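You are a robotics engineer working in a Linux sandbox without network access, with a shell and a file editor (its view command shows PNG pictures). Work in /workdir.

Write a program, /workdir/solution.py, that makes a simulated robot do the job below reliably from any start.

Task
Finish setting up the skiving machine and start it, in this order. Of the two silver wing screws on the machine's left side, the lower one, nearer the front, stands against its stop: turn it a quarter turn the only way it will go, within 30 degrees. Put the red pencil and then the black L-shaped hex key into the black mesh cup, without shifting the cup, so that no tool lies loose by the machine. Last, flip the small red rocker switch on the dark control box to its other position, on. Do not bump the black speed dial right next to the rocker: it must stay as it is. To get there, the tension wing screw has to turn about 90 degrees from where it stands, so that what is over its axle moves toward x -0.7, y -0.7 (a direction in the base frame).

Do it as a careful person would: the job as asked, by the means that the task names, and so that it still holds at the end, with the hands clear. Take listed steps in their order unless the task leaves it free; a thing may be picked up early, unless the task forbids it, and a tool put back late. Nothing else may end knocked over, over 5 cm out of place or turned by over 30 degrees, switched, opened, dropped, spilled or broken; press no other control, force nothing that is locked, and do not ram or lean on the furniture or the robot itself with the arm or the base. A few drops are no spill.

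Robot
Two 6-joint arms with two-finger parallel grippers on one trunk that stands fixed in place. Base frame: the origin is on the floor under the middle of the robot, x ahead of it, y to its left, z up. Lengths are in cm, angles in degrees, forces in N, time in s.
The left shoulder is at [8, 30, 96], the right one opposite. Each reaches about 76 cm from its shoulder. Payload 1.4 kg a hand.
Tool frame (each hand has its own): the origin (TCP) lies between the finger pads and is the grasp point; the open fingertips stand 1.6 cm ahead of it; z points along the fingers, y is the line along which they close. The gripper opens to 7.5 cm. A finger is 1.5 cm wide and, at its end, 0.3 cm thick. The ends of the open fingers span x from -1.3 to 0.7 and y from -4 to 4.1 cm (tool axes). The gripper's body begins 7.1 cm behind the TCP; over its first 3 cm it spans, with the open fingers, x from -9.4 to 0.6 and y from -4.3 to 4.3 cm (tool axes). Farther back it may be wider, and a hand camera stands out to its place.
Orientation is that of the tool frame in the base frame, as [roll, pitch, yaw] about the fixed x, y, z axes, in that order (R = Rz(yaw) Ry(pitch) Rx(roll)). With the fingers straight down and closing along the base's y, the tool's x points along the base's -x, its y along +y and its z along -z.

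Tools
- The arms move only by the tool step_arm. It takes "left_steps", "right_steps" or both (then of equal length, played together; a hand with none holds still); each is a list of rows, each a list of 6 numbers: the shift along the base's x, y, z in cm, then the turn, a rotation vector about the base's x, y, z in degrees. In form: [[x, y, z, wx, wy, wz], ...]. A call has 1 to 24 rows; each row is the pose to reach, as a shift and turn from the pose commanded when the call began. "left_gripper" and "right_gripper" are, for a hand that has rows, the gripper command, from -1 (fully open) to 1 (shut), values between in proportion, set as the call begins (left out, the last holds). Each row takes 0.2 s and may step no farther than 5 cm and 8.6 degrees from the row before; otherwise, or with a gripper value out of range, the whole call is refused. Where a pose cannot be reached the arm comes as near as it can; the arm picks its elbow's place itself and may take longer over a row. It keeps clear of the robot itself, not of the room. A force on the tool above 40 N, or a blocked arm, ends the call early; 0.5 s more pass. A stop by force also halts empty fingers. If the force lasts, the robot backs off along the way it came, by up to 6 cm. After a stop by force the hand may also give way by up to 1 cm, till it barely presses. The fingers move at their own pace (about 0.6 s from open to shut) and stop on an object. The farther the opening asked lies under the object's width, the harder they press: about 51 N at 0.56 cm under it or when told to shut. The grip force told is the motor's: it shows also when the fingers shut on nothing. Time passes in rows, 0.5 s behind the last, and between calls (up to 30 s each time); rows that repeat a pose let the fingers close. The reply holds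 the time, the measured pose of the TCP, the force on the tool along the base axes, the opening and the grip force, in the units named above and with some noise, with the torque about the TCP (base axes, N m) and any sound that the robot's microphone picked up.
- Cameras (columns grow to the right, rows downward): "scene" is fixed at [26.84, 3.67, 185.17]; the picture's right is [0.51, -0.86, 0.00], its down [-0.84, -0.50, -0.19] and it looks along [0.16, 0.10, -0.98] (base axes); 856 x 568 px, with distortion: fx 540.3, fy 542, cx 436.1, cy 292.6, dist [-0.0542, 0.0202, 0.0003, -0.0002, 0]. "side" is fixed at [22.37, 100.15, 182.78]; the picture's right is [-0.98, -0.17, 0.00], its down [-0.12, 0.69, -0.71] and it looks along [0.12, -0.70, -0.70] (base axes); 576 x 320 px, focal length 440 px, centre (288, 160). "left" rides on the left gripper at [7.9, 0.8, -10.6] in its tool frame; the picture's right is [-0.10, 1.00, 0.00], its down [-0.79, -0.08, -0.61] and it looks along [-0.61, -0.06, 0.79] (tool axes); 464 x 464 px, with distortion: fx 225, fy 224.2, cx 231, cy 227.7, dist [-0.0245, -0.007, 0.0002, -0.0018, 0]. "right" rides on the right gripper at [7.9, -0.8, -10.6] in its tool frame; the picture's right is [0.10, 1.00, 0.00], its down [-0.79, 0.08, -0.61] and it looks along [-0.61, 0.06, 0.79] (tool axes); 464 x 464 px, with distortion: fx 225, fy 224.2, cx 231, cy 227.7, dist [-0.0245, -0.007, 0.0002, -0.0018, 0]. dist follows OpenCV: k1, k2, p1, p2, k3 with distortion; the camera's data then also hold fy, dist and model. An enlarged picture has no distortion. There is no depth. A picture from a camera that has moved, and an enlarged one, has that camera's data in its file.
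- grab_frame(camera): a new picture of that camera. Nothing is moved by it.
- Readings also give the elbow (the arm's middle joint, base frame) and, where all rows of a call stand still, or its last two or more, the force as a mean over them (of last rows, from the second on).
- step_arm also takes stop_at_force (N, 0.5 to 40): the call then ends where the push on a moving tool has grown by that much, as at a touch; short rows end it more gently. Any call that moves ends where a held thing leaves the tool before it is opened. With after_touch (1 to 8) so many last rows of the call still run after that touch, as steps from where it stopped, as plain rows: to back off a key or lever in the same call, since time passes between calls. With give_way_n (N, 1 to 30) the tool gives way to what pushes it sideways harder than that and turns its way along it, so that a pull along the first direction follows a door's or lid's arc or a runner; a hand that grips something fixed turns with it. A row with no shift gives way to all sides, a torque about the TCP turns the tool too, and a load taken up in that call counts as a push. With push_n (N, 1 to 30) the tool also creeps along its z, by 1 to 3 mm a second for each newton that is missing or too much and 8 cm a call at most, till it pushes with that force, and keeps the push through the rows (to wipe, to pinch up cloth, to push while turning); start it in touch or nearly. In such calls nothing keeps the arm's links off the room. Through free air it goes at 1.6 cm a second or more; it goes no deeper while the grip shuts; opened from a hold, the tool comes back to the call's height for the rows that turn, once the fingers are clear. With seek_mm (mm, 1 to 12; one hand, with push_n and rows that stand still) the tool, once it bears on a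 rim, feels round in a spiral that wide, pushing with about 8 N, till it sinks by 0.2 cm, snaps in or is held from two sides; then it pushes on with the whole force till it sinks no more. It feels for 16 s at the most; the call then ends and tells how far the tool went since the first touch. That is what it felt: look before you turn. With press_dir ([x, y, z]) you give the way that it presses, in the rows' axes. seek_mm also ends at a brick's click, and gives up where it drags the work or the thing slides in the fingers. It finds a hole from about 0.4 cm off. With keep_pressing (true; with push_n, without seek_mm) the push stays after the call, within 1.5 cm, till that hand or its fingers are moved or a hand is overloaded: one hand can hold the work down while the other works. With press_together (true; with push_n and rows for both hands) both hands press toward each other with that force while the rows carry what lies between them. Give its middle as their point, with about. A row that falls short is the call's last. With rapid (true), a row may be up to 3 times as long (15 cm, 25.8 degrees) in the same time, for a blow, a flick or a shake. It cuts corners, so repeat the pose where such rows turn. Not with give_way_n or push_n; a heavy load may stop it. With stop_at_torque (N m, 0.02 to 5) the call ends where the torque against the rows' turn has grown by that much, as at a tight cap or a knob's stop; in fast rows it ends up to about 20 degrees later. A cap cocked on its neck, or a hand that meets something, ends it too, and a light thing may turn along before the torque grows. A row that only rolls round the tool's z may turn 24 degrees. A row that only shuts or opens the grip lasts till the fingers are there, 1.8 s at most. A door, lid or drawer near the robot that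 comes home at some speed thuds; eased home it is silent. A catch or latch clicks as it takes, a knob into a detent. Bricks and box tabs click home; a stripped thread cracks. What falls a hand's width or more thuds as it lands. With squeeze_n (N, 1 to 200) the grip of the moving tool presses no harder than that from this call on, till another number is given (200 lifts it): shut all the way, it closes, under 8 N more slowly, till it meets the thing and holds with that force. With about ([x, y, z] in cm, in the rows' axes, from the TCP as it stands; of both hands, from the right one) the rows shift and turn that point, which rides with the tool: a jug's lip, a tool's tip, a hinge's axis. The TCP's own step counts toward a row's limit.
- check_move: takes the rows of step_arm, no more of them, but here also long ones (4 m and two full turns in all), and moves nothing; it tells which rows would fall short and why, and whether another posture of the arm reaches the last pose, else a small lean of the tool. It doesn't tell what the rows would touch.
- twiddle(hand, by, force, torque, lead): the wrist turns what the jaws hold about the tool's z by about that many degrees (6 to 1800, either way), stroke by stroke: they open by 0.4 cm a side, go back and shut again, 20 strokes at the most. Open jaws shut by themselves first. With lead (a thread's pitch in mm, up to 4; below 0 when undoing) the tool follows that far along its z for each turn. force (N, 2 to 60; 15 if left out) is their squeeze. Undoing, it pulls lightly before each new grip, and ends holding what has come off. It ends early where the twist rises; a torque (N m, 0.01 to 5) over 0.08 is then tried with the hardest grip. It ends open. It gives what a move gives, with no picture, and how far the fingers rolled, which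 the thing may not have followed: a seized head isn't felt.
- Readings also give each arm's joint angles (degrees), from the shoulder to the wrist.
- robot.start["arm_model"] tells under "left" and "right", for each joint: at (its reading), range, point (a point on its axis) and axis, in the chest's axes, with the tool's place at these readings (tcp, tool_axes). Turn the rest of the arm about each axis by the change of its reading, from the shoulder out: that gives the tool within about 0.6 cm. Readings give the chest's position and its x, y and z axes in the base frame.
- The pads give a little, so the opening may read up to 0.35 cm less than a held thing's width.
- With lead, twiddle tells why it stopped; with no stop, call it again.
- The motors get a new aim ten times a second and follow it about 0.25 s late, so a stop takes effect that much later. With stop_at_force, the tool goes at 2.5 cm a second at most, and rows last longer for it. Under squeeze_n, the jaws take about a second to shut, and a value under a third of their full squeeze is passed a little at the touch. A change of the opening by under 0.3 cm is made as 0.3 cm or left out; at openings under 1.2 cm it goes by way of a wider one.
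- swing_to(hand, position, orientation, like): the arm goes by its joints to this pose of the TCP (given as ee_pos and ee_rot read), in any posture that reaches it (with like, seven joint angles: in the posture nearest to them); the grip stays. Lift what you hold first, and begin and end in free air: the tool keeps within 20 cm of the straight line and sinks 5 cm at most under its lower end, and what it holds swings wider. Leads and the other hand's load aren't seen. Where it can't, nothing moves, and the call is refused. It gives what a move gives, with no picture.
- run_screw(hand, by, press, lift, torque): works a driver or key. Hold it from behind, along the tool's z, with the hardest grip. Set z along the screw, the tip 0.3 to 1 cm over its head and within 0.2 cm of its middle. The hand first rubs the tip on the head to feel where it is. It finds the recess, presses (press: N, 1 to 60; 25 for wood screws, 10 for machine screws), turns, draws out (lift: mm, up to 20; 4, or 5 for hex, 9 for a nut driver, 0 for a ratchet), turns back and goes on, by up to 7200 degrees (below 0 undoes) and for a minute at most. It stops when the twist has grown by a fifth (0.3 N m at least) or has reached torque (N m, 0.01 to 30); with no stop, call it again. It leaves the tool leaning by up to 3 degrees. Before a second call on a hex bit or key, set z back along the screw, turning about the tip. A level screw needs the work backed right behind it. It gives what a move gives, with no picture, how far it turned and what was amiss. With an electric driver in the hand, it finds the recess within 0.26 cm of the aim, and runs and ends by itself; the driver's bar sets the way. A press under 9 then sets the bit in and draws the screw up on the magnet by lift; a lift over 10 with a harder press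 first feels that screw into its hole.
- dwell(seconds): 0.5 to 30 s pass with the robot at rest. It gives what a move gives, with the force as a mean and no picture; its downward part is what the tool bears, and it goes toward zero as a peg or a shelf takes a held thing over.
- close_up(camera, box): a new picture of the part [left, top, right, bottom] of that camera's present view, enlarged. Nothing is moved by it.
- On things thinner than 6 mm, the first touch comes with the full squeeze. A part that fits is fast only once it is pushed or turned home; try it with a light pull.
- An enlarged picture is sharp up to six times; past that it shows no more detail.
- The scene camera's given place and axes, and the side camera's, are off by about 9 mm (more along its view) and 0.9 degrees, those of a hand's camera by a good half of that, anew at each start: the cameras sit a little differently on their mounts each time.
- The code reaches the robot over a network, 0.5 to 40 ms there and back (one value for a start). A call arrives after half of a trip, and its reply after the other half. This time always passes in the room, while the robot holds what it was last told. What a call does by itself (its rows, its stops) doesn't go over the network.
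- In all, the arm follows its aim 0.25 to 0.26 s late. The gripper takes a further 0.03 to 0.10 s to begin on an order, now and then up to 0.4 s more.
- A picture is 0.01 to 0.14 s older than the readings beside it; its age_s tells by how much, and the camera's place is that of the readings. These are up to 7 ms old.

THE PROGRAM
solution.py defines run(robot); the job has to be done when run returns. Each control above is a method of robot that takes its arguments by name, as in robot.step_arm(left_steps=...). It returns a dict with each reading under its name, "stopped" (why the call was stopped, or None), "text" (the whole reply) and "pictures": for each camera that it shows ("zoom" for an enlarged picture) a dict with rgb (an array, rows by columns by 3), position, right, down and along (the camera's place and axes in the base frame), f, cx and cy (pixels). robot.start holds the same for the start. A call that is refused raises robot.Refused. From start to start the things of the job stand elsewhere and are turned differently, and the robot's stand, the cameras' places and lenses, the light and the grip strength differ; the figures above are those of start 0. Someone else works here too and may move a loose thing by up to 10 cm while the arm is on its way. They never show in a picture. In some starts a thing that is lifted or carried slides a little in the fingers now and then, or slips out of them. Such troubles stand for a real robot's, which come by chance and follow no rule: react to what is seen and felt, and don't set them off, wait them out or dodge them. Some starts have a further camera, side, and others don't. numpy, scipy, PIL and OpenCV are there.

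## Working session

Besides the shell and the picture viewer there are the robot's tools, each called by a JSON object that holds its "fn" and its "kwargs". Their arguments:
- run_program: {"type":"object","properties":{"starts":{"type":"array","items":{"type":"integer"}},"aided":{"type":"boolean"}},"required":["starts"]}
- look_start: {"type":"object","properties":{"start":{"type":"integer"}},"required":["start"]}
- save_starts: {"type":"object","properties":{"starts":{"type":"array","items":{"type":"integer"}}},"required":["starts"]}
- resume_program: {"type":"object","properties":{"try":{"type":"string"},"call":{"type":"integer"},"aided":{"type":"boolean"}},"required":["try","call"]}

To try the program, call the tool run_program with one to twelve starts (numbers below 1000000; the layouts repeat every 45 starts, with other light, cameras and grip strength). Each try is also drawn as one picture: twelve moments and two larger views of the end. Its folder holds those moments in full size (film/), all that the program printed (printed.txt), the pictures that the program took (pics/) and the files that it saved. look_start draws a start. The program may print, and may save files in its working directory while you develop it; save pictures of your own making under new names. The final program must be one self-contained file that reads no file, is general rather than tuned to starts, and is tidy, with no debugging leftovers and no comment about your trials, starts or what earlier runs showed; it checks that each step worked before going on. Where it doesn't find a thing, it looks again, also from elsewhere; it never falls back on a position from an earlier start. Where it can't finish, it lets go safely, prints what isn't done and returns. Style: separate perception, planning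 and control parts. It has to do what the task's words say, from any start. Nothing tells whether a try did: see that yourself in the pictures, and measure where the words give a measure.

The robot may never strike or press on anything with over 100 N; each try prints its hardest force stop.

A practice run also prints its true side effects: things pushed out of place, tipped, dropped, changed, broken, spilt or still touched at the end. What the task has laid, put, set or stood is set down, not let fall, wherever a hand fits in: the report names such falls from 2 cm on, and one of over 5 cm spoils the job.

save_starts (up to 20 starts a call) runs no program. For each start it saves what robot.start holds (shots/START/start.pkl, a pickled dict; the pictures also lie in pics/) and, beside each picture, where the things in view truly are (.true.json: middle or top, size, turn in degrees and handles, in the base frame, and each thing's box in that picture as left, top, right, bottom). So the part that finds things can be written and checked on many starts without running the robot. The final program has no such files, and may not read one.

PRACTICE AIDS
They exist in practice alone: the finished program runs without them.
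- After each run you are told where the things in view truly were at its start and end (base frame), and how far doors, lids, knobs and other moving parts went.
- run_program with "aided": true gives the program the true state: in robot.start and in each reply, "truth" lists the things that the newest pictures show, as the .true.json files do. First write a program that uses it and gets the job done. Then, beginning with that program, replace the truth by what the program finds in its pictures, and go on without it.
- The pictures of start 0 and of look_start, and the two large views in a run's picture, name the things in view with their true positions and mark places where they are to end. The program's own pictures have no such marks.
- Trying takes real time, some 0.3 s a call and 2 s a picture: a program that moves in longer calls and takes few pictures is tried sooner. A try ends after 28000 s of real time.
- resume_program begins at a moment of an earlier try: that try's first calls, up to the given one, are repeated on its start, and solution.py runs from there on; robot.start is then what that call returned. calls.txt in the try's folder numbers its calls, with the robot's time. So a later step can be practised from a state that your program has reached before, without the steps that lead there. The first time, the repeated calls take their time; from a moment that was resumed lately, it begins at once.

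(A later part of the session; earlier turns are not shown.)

```bash
cd /workdir && wc -l src/*.py dev/*.py && cat src/e_job.py
```

```text
   200 src/a_geometry.py
   100 src/b0_models.py
   392 src/b_perception.py
   307 src/c_planning.py
   126 src/d_control.py
   351 src/e_job.py
    45 dev/base.py
    34 dev/coll.py
     3 dev/coll2.py
    42 dev/common.py
    13 dev/e1.py
    23 dev/e2.py
    25 dev/e3.py
    48 dev/e4.py
    29 dev/e5.py
    17 dev/e6.py
    17 dev/e7.py
    14 dev/e8.py
    25 dev/f1.py
    19 dev/f2.py
    42 dev/fine.py
    77 dev/harness.py
    55 dev/kin.py
    20 dev/layouts.py
    37 dev/lib.py
    80 dev/lines3d.py
    15 dev/lines4.py
     2 dev/model0.py
    13 dev/mont.py
    23 dev/pick_edges.py
    32 dev/select_edges.py
    95 dev/sfm.py
    29 dev/sfm3.py
    33 dev/sfm3b.py
     7 dev/show.py
    13 dev/summ.py
    14 dev/t1.py
    25 dev/t10.py
    29 dev/t11.py
     7 dev/t12.py
    26 dev/t13.py
    31 dev/t14.py
    10 dev/t2.py
    28 dev/t3.py
    10 dev/t4.py
    40 dev/t5.py
    16 dev/t6.py
     8 dev/t7.py
    12 dev/t8.py
    16 dev/t9.py
     7 dev/tk.py
    44 dev/util.py
    30 dev/views.py
  2756 total


# =============================================================================
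# The job
# =============================================================================

# How a thing is searched for and confirmed, the height of its middle, and a radius that takes it in.
Thing = namedtuple("Thing", "name search confirm height radius")
CUP = Thing("cup", search_cup, confirm_cup, 6, 10)
CONTROL_BOX = Thing("control box", search_box, confirm_box, 3, 12)


def lying(tool):
    return Thing(tool.name, partial(search_tool, tool), partial(confirm_tool, tool), 0, np.abs(tool.gaps).max() + 3)


class Job:
    """The steps of the job, and what has been seen so far."""

    PARKED = np.array([-20.0, -10, 68, 78, 90, 0])
    LOOKOUT = np.array([0.0, 12, 46, 78, 90, 0])
    # Views of the machine: target, azimuth (both in its frame), dip, distance and radius.
    LEFT_VIEWS = (((-4, -14, 5), -25, 35, 45, 28), ((-4, -4, 2), -45, 30, 30, 17))
    RIGHT_VIEWS = (((-6, -20, 5), 25, 35, 65, 28), ((-8, -20, 3), 10, 45, 35, 24), ((-8, -20, 5), 45, 25, 45, 26))

    def __init__(self, robot):
        readings = dict(robot.start)
        self.left, self.right = self.arms = [Arm(robot, hand, readings) for hand in ("left", "right")]
        self.calibration = None
        self.seen = {}  # the last known poses of things, by name
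        self.leaning = None  # the pencil's pose in the cup

    # --- Getting about ---

    @property
    def machine(self):
        return self.calibration.machine

    @property
    def cup(self):
        return self.seen[CUP.name]

    def cup_contents(self):
        return [] if self.leaning is None else tool_blocks(PENCIL, self.leaning)

    def standing_things(self):
        return [tube(self.cup, CUP_BORE, CUP_RADIUS, CUP_HEIGHT), *self.cup_contents(),
                *control_box_blocks(self.seen[CONTROL_BOX.name])]

    def nearest_arm(self, point):
        return min(self.arms, key=lambda arm: length(point - arm.kinematics.base))

    def space(self, arm, blocks=None, opening=None, loaded=True):
        """The room that an arm has; without blocks given, it keeps above all that may stand on the bench."""
        other = self.right if arm is self.left else self.left
        fixed = SURROUNDINGS + arm_blocks(other.kinematics, self.PARKED) + machine_blocks(self.machine)
        if blocks is None:
            blocks = [box(self.machine, -100, -20, -100, 5, -AXLE_HEIGHT, 4.7), *self.cup_contents()]
        balls = arm.kinematics.hand_balls(arm.opening if opening is None else opening)
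        return Space(arm.kinematics, np.vstack([balls, arm.load]) if loaded else balls, fixed + blocks)

    def travel(self, arm, joints):
        """Takes an arm to joint angles on a free way, with the other arm parked."""
        for each, goal in [(other, self.PARKED) for other in self.arms if other is not arm] + [(arm, joints)]:
            if each is arm or np.abs(each.joints - goal).max() > 10:
                route = self.space(each).route(each.joints, goal, 2.5)
                if route is None:
                    raise Setback(f"the {each.hand} arm has no free way")
                for waypoint in route:
                    each.swing(waypoint)

    def face(self, arm, target, azimuth, dip, distance, margin=3):
        """Points an arm's camera at target. Returns whether that could be done."""
        joints = plan_view(self.space(arm), arm.joints, target, azimuth, dip, distance, margin)
        if joints is not None:
            with suppress(Setback):
                self.travel(arm, joints)
                return True
        return False

    # --- Finding the machine, and calibrating the arms on it ---

    def get_ready(self):
        for arm in self.arms:
            arm.move_by(7 * Z, step=3, opening=arm.FULL_OPENING)
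            arm.swing(self.PARKED)
        self.find_machine()
        self.calibrate(self.left, self.LEFT_VIEWS)

    def find_machine(self):
        arm = self.left
        for yaw in (-20, 30, -50, 5, 55, -35, 18):
            arm.swing(np.array([yaw, *self.LOOKOUT[1:]]))
            fit = search_machine([arm.look(), arm.look(transform(arm.pose, (-3, 0, 50)), 35)])
            if fit:
                level = shift([*origin(fit.pose)[:2], BENCH + AXLE_HEIGHT]) @ turn(Z, heading(fit.pose[:3, 0]))
                self.calibration = Calibration(self.arms, level)
                self.calibration.add(arm, fit)
                return
        raise Failure("the machine is nowhere to be seen")

    def sight_fingers(self, arm):
        picture = arm.look(transform(arm.pose, -1.5 * Z), 7.5, hide_fingers=False)
        fit = refind([(picture, finger_edges(arm.opening))], arm.pose, (0.45, 0.3))
        if fit.share > 0.5:
            self.calibration.add(arm, fit, of_fingers=True)

    def sight_machine(self, arm, target, radius, doubt):
        """The machine's pose as the arm's camera sees it from where it is, or None."""
        views = [(picture, MACHINE_EDGES) for picture in (arm.look(target, radius), arm.look())]
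        for scale in (1, 2):
            fit = refind(views, self.machine, scale * np.array(doubt))
            if is_sound(fit, 100, 0.47):
                self.calibration.add(arm, fit)
                return fit.pose
        return None

    def calibrate(self, arm, views):
        """Sights the machine from each of the views; where that fails, from beside them."""
        sightings = 0
        for aside, (target, azimuth, dip, distance, radius) in itertools.product((0, -15, 15), views):
            target = transform(self.machine, target)
            if self.face(arm, target, heading(self.machine[:3, 0]) + azimuth + aside, dip, distance, margin=5):
                self.sight_fingers(arm)
                sightings += self.sight_machine(arm, target, radius, (1.0, 2.5)) is not None
            if sightings == len(views):
                return
        raise Failure(f"the {arm.hand} hand's camera does not make out the machine")

    # --- Finding the loose things ---

    SEARCH_SPOTS = ((-42, -10), (-25, -10), (-42, -35), (-25, -50), (-45, 20), (-45, -60))

    def spot(self, arm, thing, expected=None):
        """Looks for a thing from where the arm is: where it is expected, else in all of the view."""
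        def look(*where):
            picture = arm.look(*where)
            if thing.name == KEY.name:
                picture.hide(transform(self.cup, CUP_WALL * (1.2, 1.2, 1.15) - Z))
                picture.hide(transform(self.seen[CONTROL_BOX.name], BOX_CORNERS))
            return picture

        for is_search in (False, True):
            pose = thing.search(look(), self.machine) if is_search else expected
            if pose is not None:
                pose = thing.confirm(look(origin(pose) + thing.height * Z, thing.radius), pose)
            if pose is not None:
                self.seen[thing.name] = pose
                return pose
        return None

    def inspect(self, thing, arm=None):
        """Looks from close by at where a thing was last seen, and follows it if it has moved. Gives the arm, or None."""
        sides = [0, 50, -50]
        for _ in range(6):
            expected = self.seen[thing.name]
            target = origin(expected) + thing.height * Z
            looker = arm or self.nearest_arm(target)
            if self.face(looker, target, heading(target - looker.kinematics.base) + sides[0], 62, 24):
                pose = self.spot(looker, thing, expected)
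                if pose is not None and length(origin(pose) - origin(expected)) < 2.5:
                    return looker
                if pose is not None:
                    continue
            sides.pop(0)
            if not sides:
                break
        return None

    def locate(self, thing):
        """Finds a thing, if need be by searching the bench from several sides. Gives the arm that sees it."""
        arm = thing.name in self.seen and self.inspect(thing)
        for aside, (x, y) in itertools.product((0, 50, -50), self.SEARCH_SPOTS):
            if arm:
                break
            target = transform(self.machine, (x, y, -AXLE_HEIGHT))
            looker = self.nearest_arm(target)
            if self.face(looker, target, heading(target - looker.kinematics.base) + aside, 62, 36):
                arm = self.spot(looker, thing) is not None and self.inspect(thing)
        if not arm:
            raise Failure(f"the {thing.name} is nowhere to be seen")
        return arm

    def check_cup(self):
        """Finds the cup, and the pencil if that is in it."""
        arm = self.locate(CUP)
        self.leaning = find_leaning_pencil(arm.look(origin(self.cup) + 8 * Z, 11), self.cup)

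    # --- Putting the tools away ---

    PICKING_OPENING, RELEASE_OPENING, HOVER = 3.2, 2.4, 11

    def plan_insertion(self, arm, tool, held):
        """The pencil is to lean across the arm's way and away from the rocker, which leaves room for what follows."""
        across = unit(np.cross(Z, origin(self.cup) - self.nearest_arm(origin(self.cup)).kinematics.base))
        away = np.sign(across @ (origin(self.cup) - origin(self.seen[CONTROL_BOX.name])))
        space = self.space(arm, self.standing_things(), self.RELEASE_OPENING, loaded=False)
        return plan_insertion(space, self.cup, self.cup_contents(), tool_balls(tool, held), 15 * away * across * (tool is PENCIL))

    def plan_handling(self, tool):
        def insertion_cost(arm, held):
            insertion = self.plan_insertion(arm, tool, held)
            return insertion.cost if insertion else np.inf

        pose, blocks = self.seen[tool.name], self.standing_things()
        spaces = {arm: self.space(arm, blocks, self.PICKING_OPENING) for arm in self.arms}
        return plan_handling(spaces, tool, pose, insertion_cost, free_places(self.machine, tool, pose, blocks))

    def come_down(self, arm, pose):
        """Lowers the fingertips onto the bench at pose."""
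        arm.follow([shift(2.5 * Z) @ pose])
        arm.settle(pose, level=True)
        for _ in range(3):
            arm.feel((pose[2, 3] - 2.0 - arm.pose[2, 3]) * Z, 6)
            if arm.pose[2, 3] < pose[2, 3] + 1.2:
                return
        raise Setback("the fingers do not get down to the bench")

    def rise(self, arm, height):
        """Lifts a hand straight up until the fingertips, and what they hold, are at a height over the bench."""
        lowest = transform(arm.pose, np.vstack([FINGERTIP, arm.load[:, :3]]))[:, 2].min()
        poses = shift(np.outer(np.linspace(0, max(BENCH + height - lowest, 0), 20), Z)) @ arm.aim
        reachable = np.cumprod(arm.kinematics.slack(arm.kinematics.joints(poses)) > 1).sum()
        if reachable > 1:
            arm.follow([poses[reachable - 1]])

    def pick_up(self, arm, tool, grip):
        """Takes a tool off the bench, looking at it twice on the way down."""
        def over(height):
            return shift(height * Z) @ grasp_poses(tool, self.seen[tool.name], grip)

        def look_again():
            expected = self.seen[tool.name]
            pose = self.spot(arm, lying(tool), expected)
            space = self.space(arm, self.standing_things(), self.PICKING_OPENING)
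            if pose is None or pose_distance(pose, expected) > 4 or grasp_costs(space, tool, pose, grip[None]) == np.inf:
                raise Setback(f"the {tool.name} is not where it was")

        self.travel(arm, arm.kinematics.joints(over(self.HOVER)))
        look_again()
        arm.follow([over(4.5)], opening=self.PICKING_OPENING)
        look_again()
        self.come_down(arm, over(0))
        arm.grip(0, press=0.7, squeeze_n=40)
        self.held = held_pose(tool, self.seen[tool.name], grip)
        arm.load = tool_balls(tool, self.held)
        self.check_hold(arm, tool)
        self.rise(arm, self.HOVER)
        self.check_hold(arm, tool)

    def check_hold(self, arm, tool):
        if not 0.6 * tool.radius < arm.opening < 2 * tool.radius + 0.3:
            raise Setback(f"the {tool.name} is not between the fingers")

    def let_go(self, arm, back):
        """Opens the fingers a little, and draws them back and up."""
        arm.grip(self.RELEASE_OPENING)
        arm.load = np.empty((0, 4))
        arm.move_by(back * unit(Z - arm.pose[:3, 2]))
        self.rise(arm, 16)
        arm.grip(arm.FULL_OPENING)

    def lay_down(self, arm, tool, place):
        pose = place @ inverse(self.held)
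        self.travel(arm, arm.kinematics.joints(shift(self.HOVER * Z) @ pose))
        self.check_hold(arm, tool)
        self.come_down(arm, pose)
        self.seen[tool.name] = place
        self.let_go(arm, 0)

    def insert(self, arm, tool):
        """Lowers a held tool into the cup and lets it go there."""
        if not self.inspect(CUP, arm):
            raise Setback("the cup is not where it was")
        self.check_hold(arm, tool)
        insertion = self.plan_insertion(arm, tool, self.held)
        if insertion is None:
            raise Setback(f"the {arm.hand} hand has no way into the cup")
        cup, goal = self.cup, insertion.pose
        hover = shift(insertion.rise * Z) @ goal
        self.travel(arm, arm.kinematics.joints(hover))
        arm.settle(hover, level=True)
        self.check_hold(arm, tool)
        arm.move_by((goal[2, 3] + 4.5 - arm.pose[2, 3]) * Z, step=1)
        self.spot(arm, CUP, cup)
        arm.settle(goal, level=True)
        arm.move_by(origin(goal) - origin(arm.pose), step=1)
        arm.settle(goal, tolerance=0.35, tries=2)
        self.check_hold(arm, tool)
        self.let_go(arm, 4)

    def recover(self, arm, tool):
        """Gets a hand clear after a setback; what it still holds is laid back on the bench."""
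        with suppress(Setback):
            self.rise(arm, 12)
        if len(arm.load) and arm.opening > 0.6 * tool.radius:
            self.lay_down(arm, tool, self.seen[tool.name])
        arm.load = np.empty((0, 4))
        arm.grip(arm.FULL_OPENING)

    def put_away(self, tool):
        for _ in range(7):
            self.locate(lying(tool))
            self.check_cup()
            arm, grip, place, cost = self.plan_handling(tool)
            if cost == np.inf:
                raise Failure(f"neither hand can take the {tool.name} to the cup")
            try:
                self.pick_up(arm, tool, grip)
                if place is None:
                    return self.insert(arm, tool)
                self.lay_down(arm, tool, place)
            except Setback as setback:
                say("setback", setback)
                self.recover(arm, tool)
        raise Failure(f"the {tool.name} does not get into the cup")

    # --- The rocker ---

    PRESS_POINT = np.array([1.25, 0.0, 5.7])

    def plan_press(self, arm):
        cup = tube(self.cup, 0, CUP_RADIUS + 1.5, CUP_HEIGHT + 1.5)
        return plan_press(self.space(arm, [cup, *self.standing_things()], 0), transform(self.seen[CONTROL_BOX.name], self.PRESS_POINT))

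    def press_rocker(self, force):
        presses = {arm: self.plan_press(arm) for arm in self.arms}
        arm = min(presses, key=lambda arm: presses[arm].cost if presses[arm] else np.inf)
        if presses[arm] is None:
            raise Failure("neither hand can get at the rocker")
        self.inspect(CONTROL_BOX, arm)
        press = self.plan_press(arm)
        say("press", arm.hand, brief(press), np.degrees(np.arcsin(-press.pose[2, 2])).round())
        relative = inverse(self.seen[CONTROL_BOX.name]) @ press.pose
        arm.grip(0, squeeze_n=20)
        self.travel(arm, arm.kinematics.joints(shift(7 * Z) @ press.pose))
        for height in (3.5, 1.5):
            self.spot(arm, CONTROL_BOX, self.seen[CONTROL_BOX.name])
            goal = self.seen[CONTROL_BOX.name] @ relative
            arm.follow([shift(height * Z) @ goal], step=1)
            arm.settle(goal, tolerance=0.2, level=True)
        say(brief(goal), armstate(arm))
        for _ in range(8):
            arm.move_by(-0.8 * Z, step=0.4)
            self.spot(arm, CONTROL_BOX, self.seen[CONTROL_BOX.name])
            say(armstate(arm), TRUTH["skiver switch"]["now"], [k for k in arm.readings["text"].splitlines() if not k.startswith(("left_", "right_", "t:", "chest"))])
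            if TRUTH["skiver switch"]["now"] < 0:
                break
        arm.follow([shift(7 * Z) @ goal])
        arm.grip(arm.FULL_OPENING)
        return arm
```

```bash
cd /workdir && cat src/d_control.py && cat dev/harness.py dev/f1.py mk.sh
```

```text
# =============================================================================
# Control
# =============================================================================

class Arm:
    """Moves one arm and works its gripper and camera. All poses are true ones, as far as calibrated."""

    FULL_OPENING = 7.5

    def __init__(self, robot, hand, readings):
        self.robot, self.hand, self.readings = robot, hand, readings
        self.kinematics = Kinematics(hand)
        self.command = self.motor_pose
        self.lens = Picture.of(robot.grab_frame(camera=hand)["pictures"][hand])
        self.lens.pose = self.mount = inverse(self.motor_pose) @ self.lens.pose
        self.load = np.empty((0, 4))

    def reading(self, name):
        return np.array(self.readings[f"{self.hand}_{name}"], float)

    @property
    def motor_pose(self):
        pose = shift(self.reading("ee_pos"))
        pose[:3, :3] = Rotation.from_euler("xyz", self.reading("ee_rot"), degrees=True).as_matrix()
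        return pose

    @property
    def joints(self):
        return self.kinematics.joints(self.motor_pose) + self.kinematics.offsets

    @property
    def pose(self):
        return self.kinematics.tool(self.joints)

    @property
    def aim(self):
        """The commanded pose, which the tool trails."""
        return self.kinematics.offset(self.command, self.kinematics.offsets)

    @property
    def camera(self):
        return self.pose @ self.mount

    @property
    def opening(self):
        return float(self.reading("grip_width"))

    def play(self, joints, step, opening=None, rest=1, **options):
        """Commands a densely sampled way, in rows at most step apart. Raises a Setback if that is cut short.

        Each call starts and ends gently, since the soft joints overshoot a sudden halt.
        """
        if opening is not None:
            options[f"{self.hand}_gripper"] = float(np.clip(1 - 2 * opening / self.FULL_OPENING, -1, 1))
        way = self.kinematics.tool(joints - self.kinematics.offsets)
        steps = np.maximum(pose_distance(way[:-1], way[1:]), np.abs(np.diff(joints, axis=0)).max(axis=1) / 2)
        travelled = np.concatenate([[0], np.cumsum(steps)])
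        legs = int(travelled[-1] / (12 * step)) + 1
        count = int(np.pi / 2 * travelled[-1] / legs / step) + 1
        eased = (1 - np.cos(np.pi * np.minimum(np.arange(1, count + rest + 1) / count, 1))) / 2
        for leg in range(legs):
            poses = way[np.searchsorted(travelled, (leg + eased) / legs * travelled[-1] - 1e-9)]
            rows = np.hstack([origin(poses) - origin(self.command), rotation_vector(poses @ inverse(self.command))])
            reply = self.robot.step_arm(**{f"{self.hand}_steps": rows.tolist()}, **options)
            self.readings.update(reply)
            self.command = poses[-1]
            stop = reply["stopped"] or next((line for line in reply["text"].splitlines() if "out of reach" in line), None)
            if stop:
                on_way = "row's line" in stop or "out of reach" in stop
                self.command = way[np.argmin(pose_distance(way, self.motor_pose))] if on_way else self.motor_pose
                raise Setback(stop)

    def follow(self, poses, step=1.5, **options):
        """Moves the aim through poses, on straight lines."""
        fractions = np.linspace(0, 1, 150)
        way = np.concatenate([between(a, b, fractions) for a, b in zip([self.aim, *poses], poses)])
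        self.play(self.kinematics.joints(way), step, **options)

    def swing(self, goal, step=4.0, **options):
        """Moves the aim on a straight line in joint space."""
        self.play(np.linspace(self.kinematics.joints(self.aim), goal, 1500), step, **options)

    def move_by(self, offset, **options):
        self.follow([shift(offset) @ self.aim], **options)

    def grip(self, opening, press=0.0, **options):
        """Works the fingers, while the aim sinks by press."""
        self.move_by(-press * Z, opening=opening, rest=5, **options)

    def settle(self, goal, tolerance=0.25, tries=4, level=False):
        """Leads the soft joints until the tool really stands at goal; if level, at whatever height it is."""
        for _ in range(tries):
            wanted = shift(level * (self.pose[2, 3] - goal[2, 3]) * Z) @ goal
            error = length(origin(self.pose) - origin(wanted))
            if error < tolerance:
                break
            if error > 5:
                raise Setback(f"the {self.hand} hand is held up")
            self.swing(self.kinematics.joints(self.aim) + self.kinematics.joints(wanted) - self.joints, step=1.0)

    def feel(self, offset, force):
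        """Moves slowly by offset, or until the push on the tool has grown by force. Returns whether it has."""
        try:
            self.move_by(offset, step=0.7, stop_at_force=force)
        except Setback as stop:
            if "force on the tool changed" in str(stop):
                return True
            raise
        return False

    def look(self, target=None, radius=None, hide_fingers=True):
        """A picture from the hand camera: all of its view, or what lies within radius of target."""
        size = self.lens.size
        corners = [0, 0, size, size]
        if target is not None:
            centre, depth = self.lens.project(transform(self.lens.pose @ inverse(self.camera), target))
            half = np.clip(radius * self.lens.focal / max(depth, 1), size / 14, size / 2)
            centre = np.clip(centre, half, size - half)
            corners = [int(round(value)) for value in (*(centre - half), *(centre + half))]
        picture = Picture.of(self.robot.close_up(camera=self.hand, box=corners)["pictures"]["zoom"])
        picture.pose = self.camera
        if hide_fingers:
            hide_gripper(picture, self.pose, self.opening)
        return picture


import pickle,sys,time
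LOG=[]; TRUTH={}
np.set_printoptions(precision=2,suppress=True,linewidth=200)
class Spy:
    "records everything"
    def __init__(s,robot):
        s.r=robot; s.start=robot.start; s.Refused=robot.Refused; s.tag=''; s.last=None; s.note(robot.start)
    def note(s,r):
        for t in r.get('truth') or []: TRUTH[t['name']]=t
    def __getattr__(s,name):
        f=getattr(s.r,name)
        def g(**kw):
            r=f(**kw); fr=sys._getframe(1); st=[]
            while fr and fr.f_code.co_name!='run': st.append(fr.f_code.co_name); fr=fr.f_back
            e=dict(kind=name,tag=s.tag,kw=kw,r={k:v for k,v in r.items() if k!='pictures'},stack=st[::-1])
            if r.get('pictures'): e['pic']=list(r['pictures'].values())[0]; e['read']=s.last; s.note(r)
            else: s.last=e['r']
            LOG.append(e); return r
        return g
_look=Arm.look
def look(self,*a,**k):
    p=_look(self,*a,**k); LOG[-1].update(camera=self.camera,tool=self.pose,clear=np.packbits(p.clear),opening=self.opening); return p
Arm.look=look
def true_machine():
    w=TRUTH['tension wing screw']; a=w['axis']; yaw=np.degrees(np.arctan2(a[1],a[0]))+90
    return shift(w['pivot'])@turn(Z,round(yaw))
def run(robot):
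    try: main(Spy(robot))
    finally: pickle.dump(LOG,open('log.pkl','wb'))
TRACE=open('trace.txt','w'); DEPTH=[0]
def say(*a): print(len(LOG),' '*DEPTH[0],*a,file=TRACE,flush=True)
def brief(v):
    if isinstance(v,np.ndarray) and v.shape==(4,4): return f'<{origin(v).round(1)} {heading(v[:3,0]):.0f}>'
    if isinstance(v,np.ndarray): return str(v.round(1))
    if isinstance(v,Arm): return v.hand[0].upper()
    if isinstance(v,Fit): return f'{v.found}/{v.share:.2f}'
    if hasattr(v,'name'): return v.name
    if isinstance(v,(tuple,list)): return '('+' '.join(map(brief,v))+')'
    if isinstance(v,(float,np.floating)): return f'{v:.2f}'
    return str(v)[:30]
def traced(cls,name,extra=None,enter=False):
    f=getattr(cls,name)
    def g(self,*a,**k):
        if enter: say('>',name,*map(brief,a))
        DEPTH[0]+=1; n=len(DEBUG)
        try: r=f(self,*a,**k)
        finally: DEPTH[0]-=1
        say(name,*(() if enter else map(brief,a[:2])),'=',brief(r),extra(self,a,r,n) if extra else ''); return r
    setattr(cls,name,g)
def tr(name):
    t=TRUTH.get({'cup':'pen pot','control box':'skiver switch'}.get(name,name)); return t and f"T{t['centre']} {t.get('yaw')} {t.get('tilt')}"
def armstate(A): return f"{brief(A.pose)} aim-{(origin(A.aim)-origin(A.pose)).round(1)} w{A.opening} F{A.reading('force')} {(A.readings['stopped'] or '')[:60]}"
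traced(Job,'spot',lambda s,a,r,n:f'{brief(DEBUG[n:])} {tr(a[1].name)}')
traced(Job,'check_cup',lambda s,a,r,n:f"{brief(DEBUG[-1])} {brief(s.leaning)} {tr('pencil')}")
traced(Job,'plan_handling'); traced(Job,'come_down',lambda s,a,r,n:armstate(a[0]))
for n in ('pick_up','insert','lay_down','put_away','recover'): traced(Job,n,enter=True)
_play=Arm.play
def play(self,*a,**k):
    try: return _play(self,*a,**k)
    except Setback as x:
        if 'changed by as much' not in str(x): say('STOP',x,armstate(self))
        raise
Arm.play=play
_face=Job.face
def face(self,arm,target,*a,**k):
    r=_face(self,arm,target,*a,**k)
    if not r: say('no face',brief(arm),brief(target))
    return r
Job.face=face
_pi=Job.plan_insertion
def pi(self,arm,tool,held):
    r=_pi(self,arm,tool,held)
    if len(arm.load) and r: say('insertion',brief(r),'dip',np.degrees(np.arcsin(-r.pose[2,2])).round(),'gap',round(11.8-r.rise,1))
    return r
Job.plan_insertion=pi
def main(robot):
    global RANDOM; RANDOM=np.random.default_rng(int(robot.start['pictures']['scene']['rgb'].sum()))
    J=Job(robot); J.get_ready(); J.calibrate(J.right,J.RIGHT_VIEWS); LOG.append(dict(kind='M',M=J.machine,tag='M'))
    def shot(tag,arm,*a): robot.tag=f'{tag}{len(LOG)}'; arm.look(*a); robot.tag=''
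    _holds=Job.check_hold
    def holds(self,arm,tool):
        shot('hold',arm); LOG[-1]['held']=self.held; LOG[-1]['name']=tool.name; say('hold',tr(tool.name),armstate(arm)); return _holds(self,arm,tool)
    Job.check_hold=holds
    _spot=Job.spot
    def spot(self,arm,thing,expected=None):
        if len(arm.load): robot.tag=f'in{len(LOG)}'
        if thing is CONTROL_BOX and arm.opening<1: robot.tag=f'box{len(LOG)}'
        r=_spot(self,arm,thing,expected); robot.tag=''; return r
    Job.spot=spot
    _cc=Job.check_cup
    def cc(self): _cc(self); LOG[-1]['tag']=f'cup{len(LOG)}'; LOG[-1]['cup']=self.cup
    Job.check_cup=cc
    try:
        J.locate(CONTROL_BOX); J.locate(CUP)
        J.put_away(PENCIL); J.put_away(KEY); J.check_cup()
        arm=J.press_rocker(8)
        B=J.seen[CONTROL_BOX.name]; P=transform(B,ROCKER_PIVOT)
        for az,dip in ((0,62),(60,40),(-60,40)):
            if J.face(arm,P,heading(P-arm.kinematics.base)+az,dip,24): shot('on',arm,P,12); shot('onz',arm,P,4)
    except Failure as f: print(f)
#!/bin/sh
# mk.sh PARTS...: library + harness + dev parts -> solution.py
cd /workdir; cat src/*.py dev/harness.py $(for p in "$@"; do echo dev/$p.py; done) > solution.py; python3 -m py_compile solution.py
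```

```bash
cd /workdir && cat src/a_geometry.py src/b0_models.py
```

```text
"""Finishes setting up the skiving machine and starts it.

The left hand turns the tension wing screw, the pencil and the hex key are put
into the mesh cup, and the rocker is pressed to ON. Everything is found with
the hand cameras, and looked at again from close by before it is touched.

Lengths are in cm and angles in degrees. A pose is a 4 x 4 matrix, and most
functions also take stacks of poses.
"""
import itertools
from collections import namedtuple
from contextlib import suppress
from functools import cached_property, partial

import cv2
import numpy as np
from scipy.optimize import least_squares
from scipy.spatial.transform import Rotation


class Failure(Exception):
    """A step of the job cannot be completed."""


class Setback(Failure):
    """An attempt has gone wrong, and another may be made."""


# =============================================================================
# Geometry and kinematics
# =============================================================================

X, Y, Z = np.eye(3)
RANDOM = np.random.default_rng(0)


def shift(offset):
    offset = np.asarray(offset, float)
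    pose = np.tile(np.eye(4), offset.shape[:-1] + (1, 1))
    pose[..., :3, 3] = offset
    return pose


def turn(axis, angle=1.0):
    """The rotation by the rotation vector axis * angle."""
    vector = np.asarray(axis, float) * np.asarray(angle, float)[..., None]
    pose = shift(np.zeros_like(vector))
    matrices = Rotation.from_rotvec(vector.reshape(-1, 3), degrees=True).as_matrix()
    pose[..., :3, :3] = matrices.reshape(vector.shape[:-1] + (3, 3))
    return pose


def rotation_vector(pose):
    return Rotation.from_matrix(pose[..., :3, :3]).as_rotvec(degrees=True)


def disturbance(values):
    """The pose for six values: a shift and a rotation vector."""
    return shift(values[..., :3]) @ turn(values[..., 3:])


def six_values(pose):
    return np.concatenate([origin(pose), rotation_vector(pose)], axis=-1)


def inverse(pose):
    return np.linalg.inv(pose)


def origin(pose):
    return pose[..., :3, 3]


def transform(pose, points):
    """Points given in the frame of a pose (or of each of a stack), in the parent frame."""
    points = np.asarray(points, float)
    if points.ndim == 1:
        return pose[..., :3, :3] @ points + origin(pose)
    return points @ np.swapaxes(pose[..., :3, :3], -1, -2) + pose[..., None, :3, 3]


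def length(vectors):
    return np.linalg.norm(vectors, axis=-1)


def unit(vectors):
    return vectors / np.maximum(length(vectors), 1e-9)[..., None]


def heading(vector):
    return np.degrees(np.arctan2(vector[..., 1], vector[..., 0]))


def wrapped(angle, period=360):
    return (angle + period / 2) % period - period / 2


def combinations(*values):
    """One array per argument; together they run through all combinations."""
    return [grid.ravel() for grid in np.meshgrid(*values, indexing="ij")]


def attitude(azimuth, dip, roll):
    """The fingers point along azimuth, dip below level; at roll 0 the camera hangs underneath."""
    return turn(Z, azimuth) @ turn(Y, 90 + np.asarray(dip)) @ turn(Z, roll)


def upright(pose, height=0.0):
    """The pose set level, with the point at that height over its origin kept in place."""
    return shift(transform(pose, height * Z) - height * Z) @ turn(Z, heading(pose[:3, 0]))


def between(start, end, fractions):
    """Poses on the straight way from start to end."""
    fractions = np.asarray(fractions, float)
    poses = turn(rotation_vector(end @ inverse(start)), fractions) @ start
    poses[..., :3, 3] = origin(start) + fractions[..., None] * (origin(end) - origin(start))
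    return poses


def pose_distance(a, b):
    """The greater of the shift between poses and their turn, with 2 degrees counted as 1 cm."""
    return np.maximum(length(origin(a) - origin(b)), length(rotation_vector(b @ inverse(a))) / 2)


class Kinematics:
    """One arm: base yaw, shoulder, elbow, wrist pitch, wrist yaw and wrist roll."""

    SHOULDER_OFFSET, UPPER_ARM, FOREARM, FOREARM_BEND, WRIST = 2.0, 26.4, 25.22, 13.76, 7.4
    TOOL = np.array([4.4, 0.0, 16.63])
    LOWEST = np.array([-148, -88, 22, -88, 2, -118])
    HIGHEST = np.array([173, 118, 175, 88, 178, 118])

    def __init__(self, hand):
        self.side = 1 if hand == "left" else -1
        self.base = np.array([6.0, 30.0 * self.side, 96.0])
        self.camera = np.array([7.9, 0.8 * self.side, -10.6])
        self.offsets = np.zeros(6)  # true joint angles less those that the motors read

    def links(self, joints):
        """The poses of the upper arm, the forearm, the wrist and the tool."""
        yaw, shoulder, elbow, pitch, sideways, roll = np.moveaxis(np.asarray(joints, float), -1, 0)
        upper = (shift(self.base) @ turn(Z, -self.side * yaw)
                 @ shift(self.SHOULDER_OFFSET * X) @ turn(Y, shoulder))
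        fore = upper @ shift(self.UPPER_ARM * Z) @ turn(Y, elbow)
        wrist = fore @ shift(transform(turn(Y, -self.FOREARM_BEND), self.FOREARM * Z)) @ turn(Y, pitch)
        tool = (wrist @ shift(self.WRIST * Z) @ turn(X, -self.side * (sideways - 90))
                @ turn(Z, -self.side * roll) @ shift(self.TOOL))
        return upper, fore, wrist, tool

    def tool(self, joints):
        return self.links(joints)[-1]

    def joints(self, poses):
        """The joint angles for tool poses; a pose out of reach gives an elbow below its limit."""
        centre = transform(poses, -self.TOOL) - self.base
        yaw = heading(centre)
        local = turn(Z, -yaw) @ poses
        sideways = np.degrees(np.arcsin(np.clip(local[..., 1, 2], -1, 1)))
        total = np.arctan2(local[..., 0, 2], local[..., 2, 2]) % (2 * np.pi)
        roll = heading((turn(X, sideways) @ turn(Y, -np.degrees(total)) @ local)[..., 0])
        out = length(centre[..., :2]) - self.SHOULDER_OFFSET - self.WRIST * np.sin(total)
        up = centre[..., 2] - self.WRIST * np.cos(total)
        first, second = self.UPPER_ARM, self.FOREARM
        bend = np.arccos(np.clip((out**2 + up**2 - first**2 - second**2) / (2 * first * second), -1, 1))
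        lean = np.arctan2(out, up) - np.arctan2(second * np.sin(bend), first + second * np.cos(bend))
        shoulder, elbow = np.degrees(lean), np.degrees(bend) + self.FOREARM_BEND
        pitch = wrapped(np.degrees(total) - shoulder - elbow)
        return np.stack([-self.side * yaw, shoulder, elbow, pitch,
                         90 + self.side * sideways, -self.side * roll], axis=-1)

    def slack(self, joints):
        """How far the joint nearest to a limit is from it."""
        lowest, highest = self.LOWEST + np.maximum(self.offsets, 0), self.HIGHEST + np.minimum(self.offsets, 0)
        return np.minimum(joints - lowest, highest - joints).min(axis=-1)

    def offset(self, poses, offsets):
        """Where tool poses come to lie when the joints are changed by offsets."""
        return self.tool(self.joints(poses) + offsets)

    def hand_balls(self, opening):
        """Balls (x, y, z, radius) that cover the gripper and its camera, in the tool frame."""
        finger = [(0.35, 0.15, 1.3, 0.35), (-0.3, 0.15, 1.3, 0.35), (0.2, 0.25, 0.2, 0.5), (-1.3, 0.25, 0.2, 0.5)]
        finger += [(x, 0.35, -1.4, 0.7) for x in (0.0, -1.4, -2.8)]
        finger += [(x, 0.7, -3.3, 1.0) for x in (-0.2, -2.3, -4.4)]
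        finger += [(x, 1.1, -5.8, 1.45) for x in (-0.5, -3.1, -5.7, -8.3)]
        balls = [(x, side * (opening / 2 + y), z, r) for x, y, z, r in finger for side in (1, -1)]
        balls += [(x, y, -7.8, 1.2) for x in (-0.2, -3.0, -5.8, -8.6) for y in (-3.5, 0.0, 3.5)]
        balls += [(-4.4, 0.0, z, 3.2) for z in (-10.6, -13.6, -16.6)] + [(-8.2, 0.0, -9.6, 1.8)]
        balls += [(x, 0.1 * x * self.side, -12.1, r) for x, r in ((0.5, 1.0), (3.0, 1.0), (5.5, 1.0), (8.9, 1.9))]
        return np.array(balls)

    def balls(self, joints, hand_balls):
        """The centres and radii of balls that cover the forearm, the wrist and the hand."""
        _, fore, wrist, tool = self.links(joints)
        on_fore = np.array([(-6.0, 0.0, z, 4.0) for z in (3, 8, 13, 18, 22)])
        on_wrist = np.array([(0, 0, 0, 4.0), (-4, 0, 3, 3.5), (-4, 0, 7.4, 3.7), (-7.5, 0, 7.4, 3.7)])
        parts = ((fore, on_fore), (wrist, on_wrist), (tool, hand_balls))
        centres = np.concatenate([transform(pose, part[:, :3]) for pose, part in parts], axis=-2)
        return centres, np.concatenate([part[:, 3] for _, part in parts])


# =============================================================================
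# The shapes of the things
# =============================================================================

BENCH = 78.0

# The machine's frame has its origin on the tension screw's axle, x toward the back and y to the left.
# Each of its edges is given by two ends (in 0.1 mm); seen from the first, the brighter side is on the right.
MACHINE_EDGES = np.array("""
-1203  -192  221 -1434  -171   27    -795  -183  542  -671  -184  546    -204  -185 -480   -29  -183 -481
  -42  -204  329   -41  -165   38       7  -158 -536  -199  -171 -531      38  -179  186    32  -217  410
-1604  -443 -459 -1624  -222 -516   -1154  -168 -489  -924  -336 -484    -941  -344 -469 -1090  -253 -473
 -932  -329 -524  -769  -381 -521    -909  -274  507 -1031  -280  397    -885  -320  545  -751  -321  554
 -836  -348   26  -833  -350 -265    -836  -334  193  -835  -334   56    -834  -349 -223  -829  -354 -451
 -727  -363 -528  -903  -323 -533    -712  -393 -481  -435  -380 -485    -495  -385 -476  -320  -313 -479
 -384  -378 -464  -579  -411 -464    -370  -362 -492  -229  -196 -479    -241  -181 -527  -430  -363 -542
  -47  -267  236   -48  -238  -61     -43  -291  514   -45  -211  378     -43  -473  625   -45  -274  509
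   27  -197 -477   136  -278 -474      31  -254  484    26  -394  603     123  -266 -473   208  -431 -468
-1426  -456 -487 -1618  -394 -478    -989  -496 -315  -982  -491   81    -651  -437 -341  -654  -434  188
 -640  -487  489   -65  -487  479    -582  -410 -466  -766  -404 -465    -502  -498  696  -369  -503  657
 -236  -485  639  -769  -491  616      12  -485  726   -72  -485  643     127  -456  104   135  -505 -113
  129  -521 -235   135  -551 -442     167  -455  263   167  -456  118     194  -485  545   406  -488  586
  221  -487  730     9  -488  723     250  -490  309   591  -489  312     268  -486  738   754  -484  740
  476  -478  342   278  -511  359     585  -591 -432   815  -590 -428     827  -601 -520   535  -597 -525
-1487  -530 -499 -1462  -953 -511     -96  -788 -458  -331  -790 -460     -92  -475  668   -77  -794  664
   18  -792  738    15  -497  736     128  -641  -45   130  -644 -360     177  -788 -455    12  -784 -455
  740  -495  758   744  -817  757    -929  -870 2039  -454  -975 2107    -502  -838  833    50  -838  833
 -497 -1022 2098  -953  -911 2029     -26  -840  830   462  -847  824   -1416 -1812 -490 -1425  -464 -492
 -680 -1108 1268  -501 -1112  880    -674 -1095 1915  -655 -1098 1449    -430 -1264 2331  -295 -1040 2334
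 -705 -1216 1608  -703 -1386 1619    -705 -1445 1548  -708 -1141 1547    -704 -1363 1780  -703 -1229 1777
 -703 -1218 1678  -703 -1411 1682    -666 -1357 1283  -653 -1098 1279    -593 -1472 2242  -597 -1109 2242
-1568 -1442 -526 -1551 -1662 -552   -1455 -1268 -511 -1447 -1873 -513   -1266 -1705  131 -1268 -1206  130
-1211 -1155  142 -1204 -1730  142    -695 -1468 1846  -699 -1463 1545    -655 -1519 1449  -666 -1516 1865
 -352 -1521 2266  -663 -1501 2221    -324 -1534 2337  -434 -1293 2330    -266 -1723  724  -284 -1278  738
 -233 -1578 2330  -452 -1355 2335   -1245 -1727  169 -1065 -1728  562   -1188 -1726  390  -906 -1729  686
-1005 -1728  629  -406 -1728  828    -666 -1725  739  -221 -1731  735   -1538 -2013  -53 -1542 -1827 -133
-1450 -1866  -72 -1458 -2045  -40     302 -1965 1450   332 -2012 1076   -1584 -2566  -66 -1568 -2405 -154
-1456 -2716 -504 -1456 -3118 -497   -1284 -2964   27 -1280 -2972 -272     872 -2381  753   871 -3649  764
-1416 -3836 -475 -1413 -2770 -484   -1291 -3374 -101 -1277 -3170 -100   -1281 -2979 -266 -1280 -3652 -263
-1273 -3661   18 -1277 -2938   19   -1463 -3449 -494 -1462 -3861 -491   -1276 -3663 -268 -1285 -3660   30
-1241 -3790  280 -1280 -3790 -261    -934 -3783  697 -1208 -3789  393     819 -3778  774  -772 -3782  757
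""".split(), float).reshape(-1, 2, 3) / 100
AXLE_HEIGHT = 5.3
MACHINE_MIDDLE = np.array([-4.0, -14.0, 5.0])
COLLAR = np.array([0.0, -0.26, 0.0])


def closed(corners):
    """The edges of a polygon."""
    return np.stack([corners, np.roll(corners, -1, axis=0)], axis=1)


def circle(radius, height, count=24):
    return transform(turn(Z, np.arange(count) * 360 / count), (radius, 0, height))


def rectangle(x0, x1, y0, y1, z):
    return np.array([(x0, y0, z), (x1, y0, z), (x1, y1, z), (x0, y1, z)], float)


# The frames of the cup and of the control box lie on the bench: under the cup's middle, and under
# the rocker's pivot with x toward ON.
CUP_HEIGHT, CUP_RADIUS, CUP_BORE, CUP_FLOOR = 9.8, 4.0, 3.7, 0.3
CUP_RIM = np.vstack([circle(CUP_RADIUS, 9.68), circle(CUP_RADIUS - 0.03, CUP_HEIGHT)])
CUP_BASE = np.vstack([circle(CUP_RADIUS, 0.0), circle(CUP_RADIUS, 0.9)])
CUP_WALL = np.vstack([circle(3.85, 1.0), circle(3.85, 9.0)])
CUP_MOUTH = closed(circle(CUP_BORE, 9.47)[::-1])
CUP_RINGS = np.vstack([closed(circle(CUP_RADIUS, 9.7)), closed(circle(CUP_RADIUS, 0.4)), CUP_MOUTH])

BOX_CORNERS = np.vstack([rectangle(-3.62, 4.8, -8.87, 3.1, z) for z in (0.2, 4.25)]
                        + [rectangle(-3.4, 4.6, -8.65, 2.9, 4.55)])
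DIAL = np.array([-0.1, -5.1, 6.5])
ROCKER_PIVOT = np.array([0.0, 0.0, 4.9])
ROCKER_FACE = rectangle(-1.9, 1.9, -1.05, 1.05, 0.55)[::-1]
OFF, ON = -9, 9


def rocker_face(tilt):
    return transform(shift(ROCKER_PIVOT) @ turn(Y, tilt), ROCKER_FACE)


# A tool's frame is in the middle of its shaft, with x along it. Its body runs along the axes; it shows
# as a thin stroke of its colour along the strokes, and not along the gaps. A hold is a place (x, y) and
# the way that the hand's camera faces; the cup holds leave a long end free on the camera's side.
Tool = namedtuple("Tool", "name radius colour axes strokes gaps cup_holds other_holds")
PENCIL = Tool("pencil", 0.38, "redness",
              axes=np.array([[(-8.6, 0, 0), (8.6, 0, 0)]]),
              strokes=np.array([[(-6.4, 0, 0), (0, 0, 0)], [(0, 0, 0), (6.4, 0, 0)]]),
              gaps=np.array([[(-10.5, 0, 0), (-8.9, 0, 0)], [(8.9, 0, 0), (10.5, 0, 0)]]),
              cup_holds=[(-3.0, 0, 0), (3.0, 0, 180)],
              other_holds=list(itertools.product((0, -3, 3, -6, 6), [0], (0, 180))))
KEY = Tool("hex key", 0.24, "darkness",
           axes=np.array([[(-4.65, 0, 0), (4.6, 0, 0)], [(4.6, 0, 0), (4.6, 3.35, 0)]]),
           strokes=np.array([[(-4.5, 0, 0), (-0.4, 0, 0)], [(-0.4, 0, 0), (3.9, 0, 0)], [(4.6, 0.7, 0), (4.6, 3.1, 0)]]),
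           gaps=np.array([[(-6.2, 0, 0), (-5.0, 0, 0)], [(5.3, 0, 0), (6.5, 0, 0)],
                          [(4.6, 3.7, 0), (4.6, 4.9, 0)], [(4.6, -1.9, 0), (4.6, -0.7, 0)]]),
           cup_holds=[(-3.5, 0, 0)],
           other_holds=[*itertools.product((0, 2.2, -3.5), [0], (0, 180)), (4.6, 2.4, 90), (4.6, 2.4, -90)])
```

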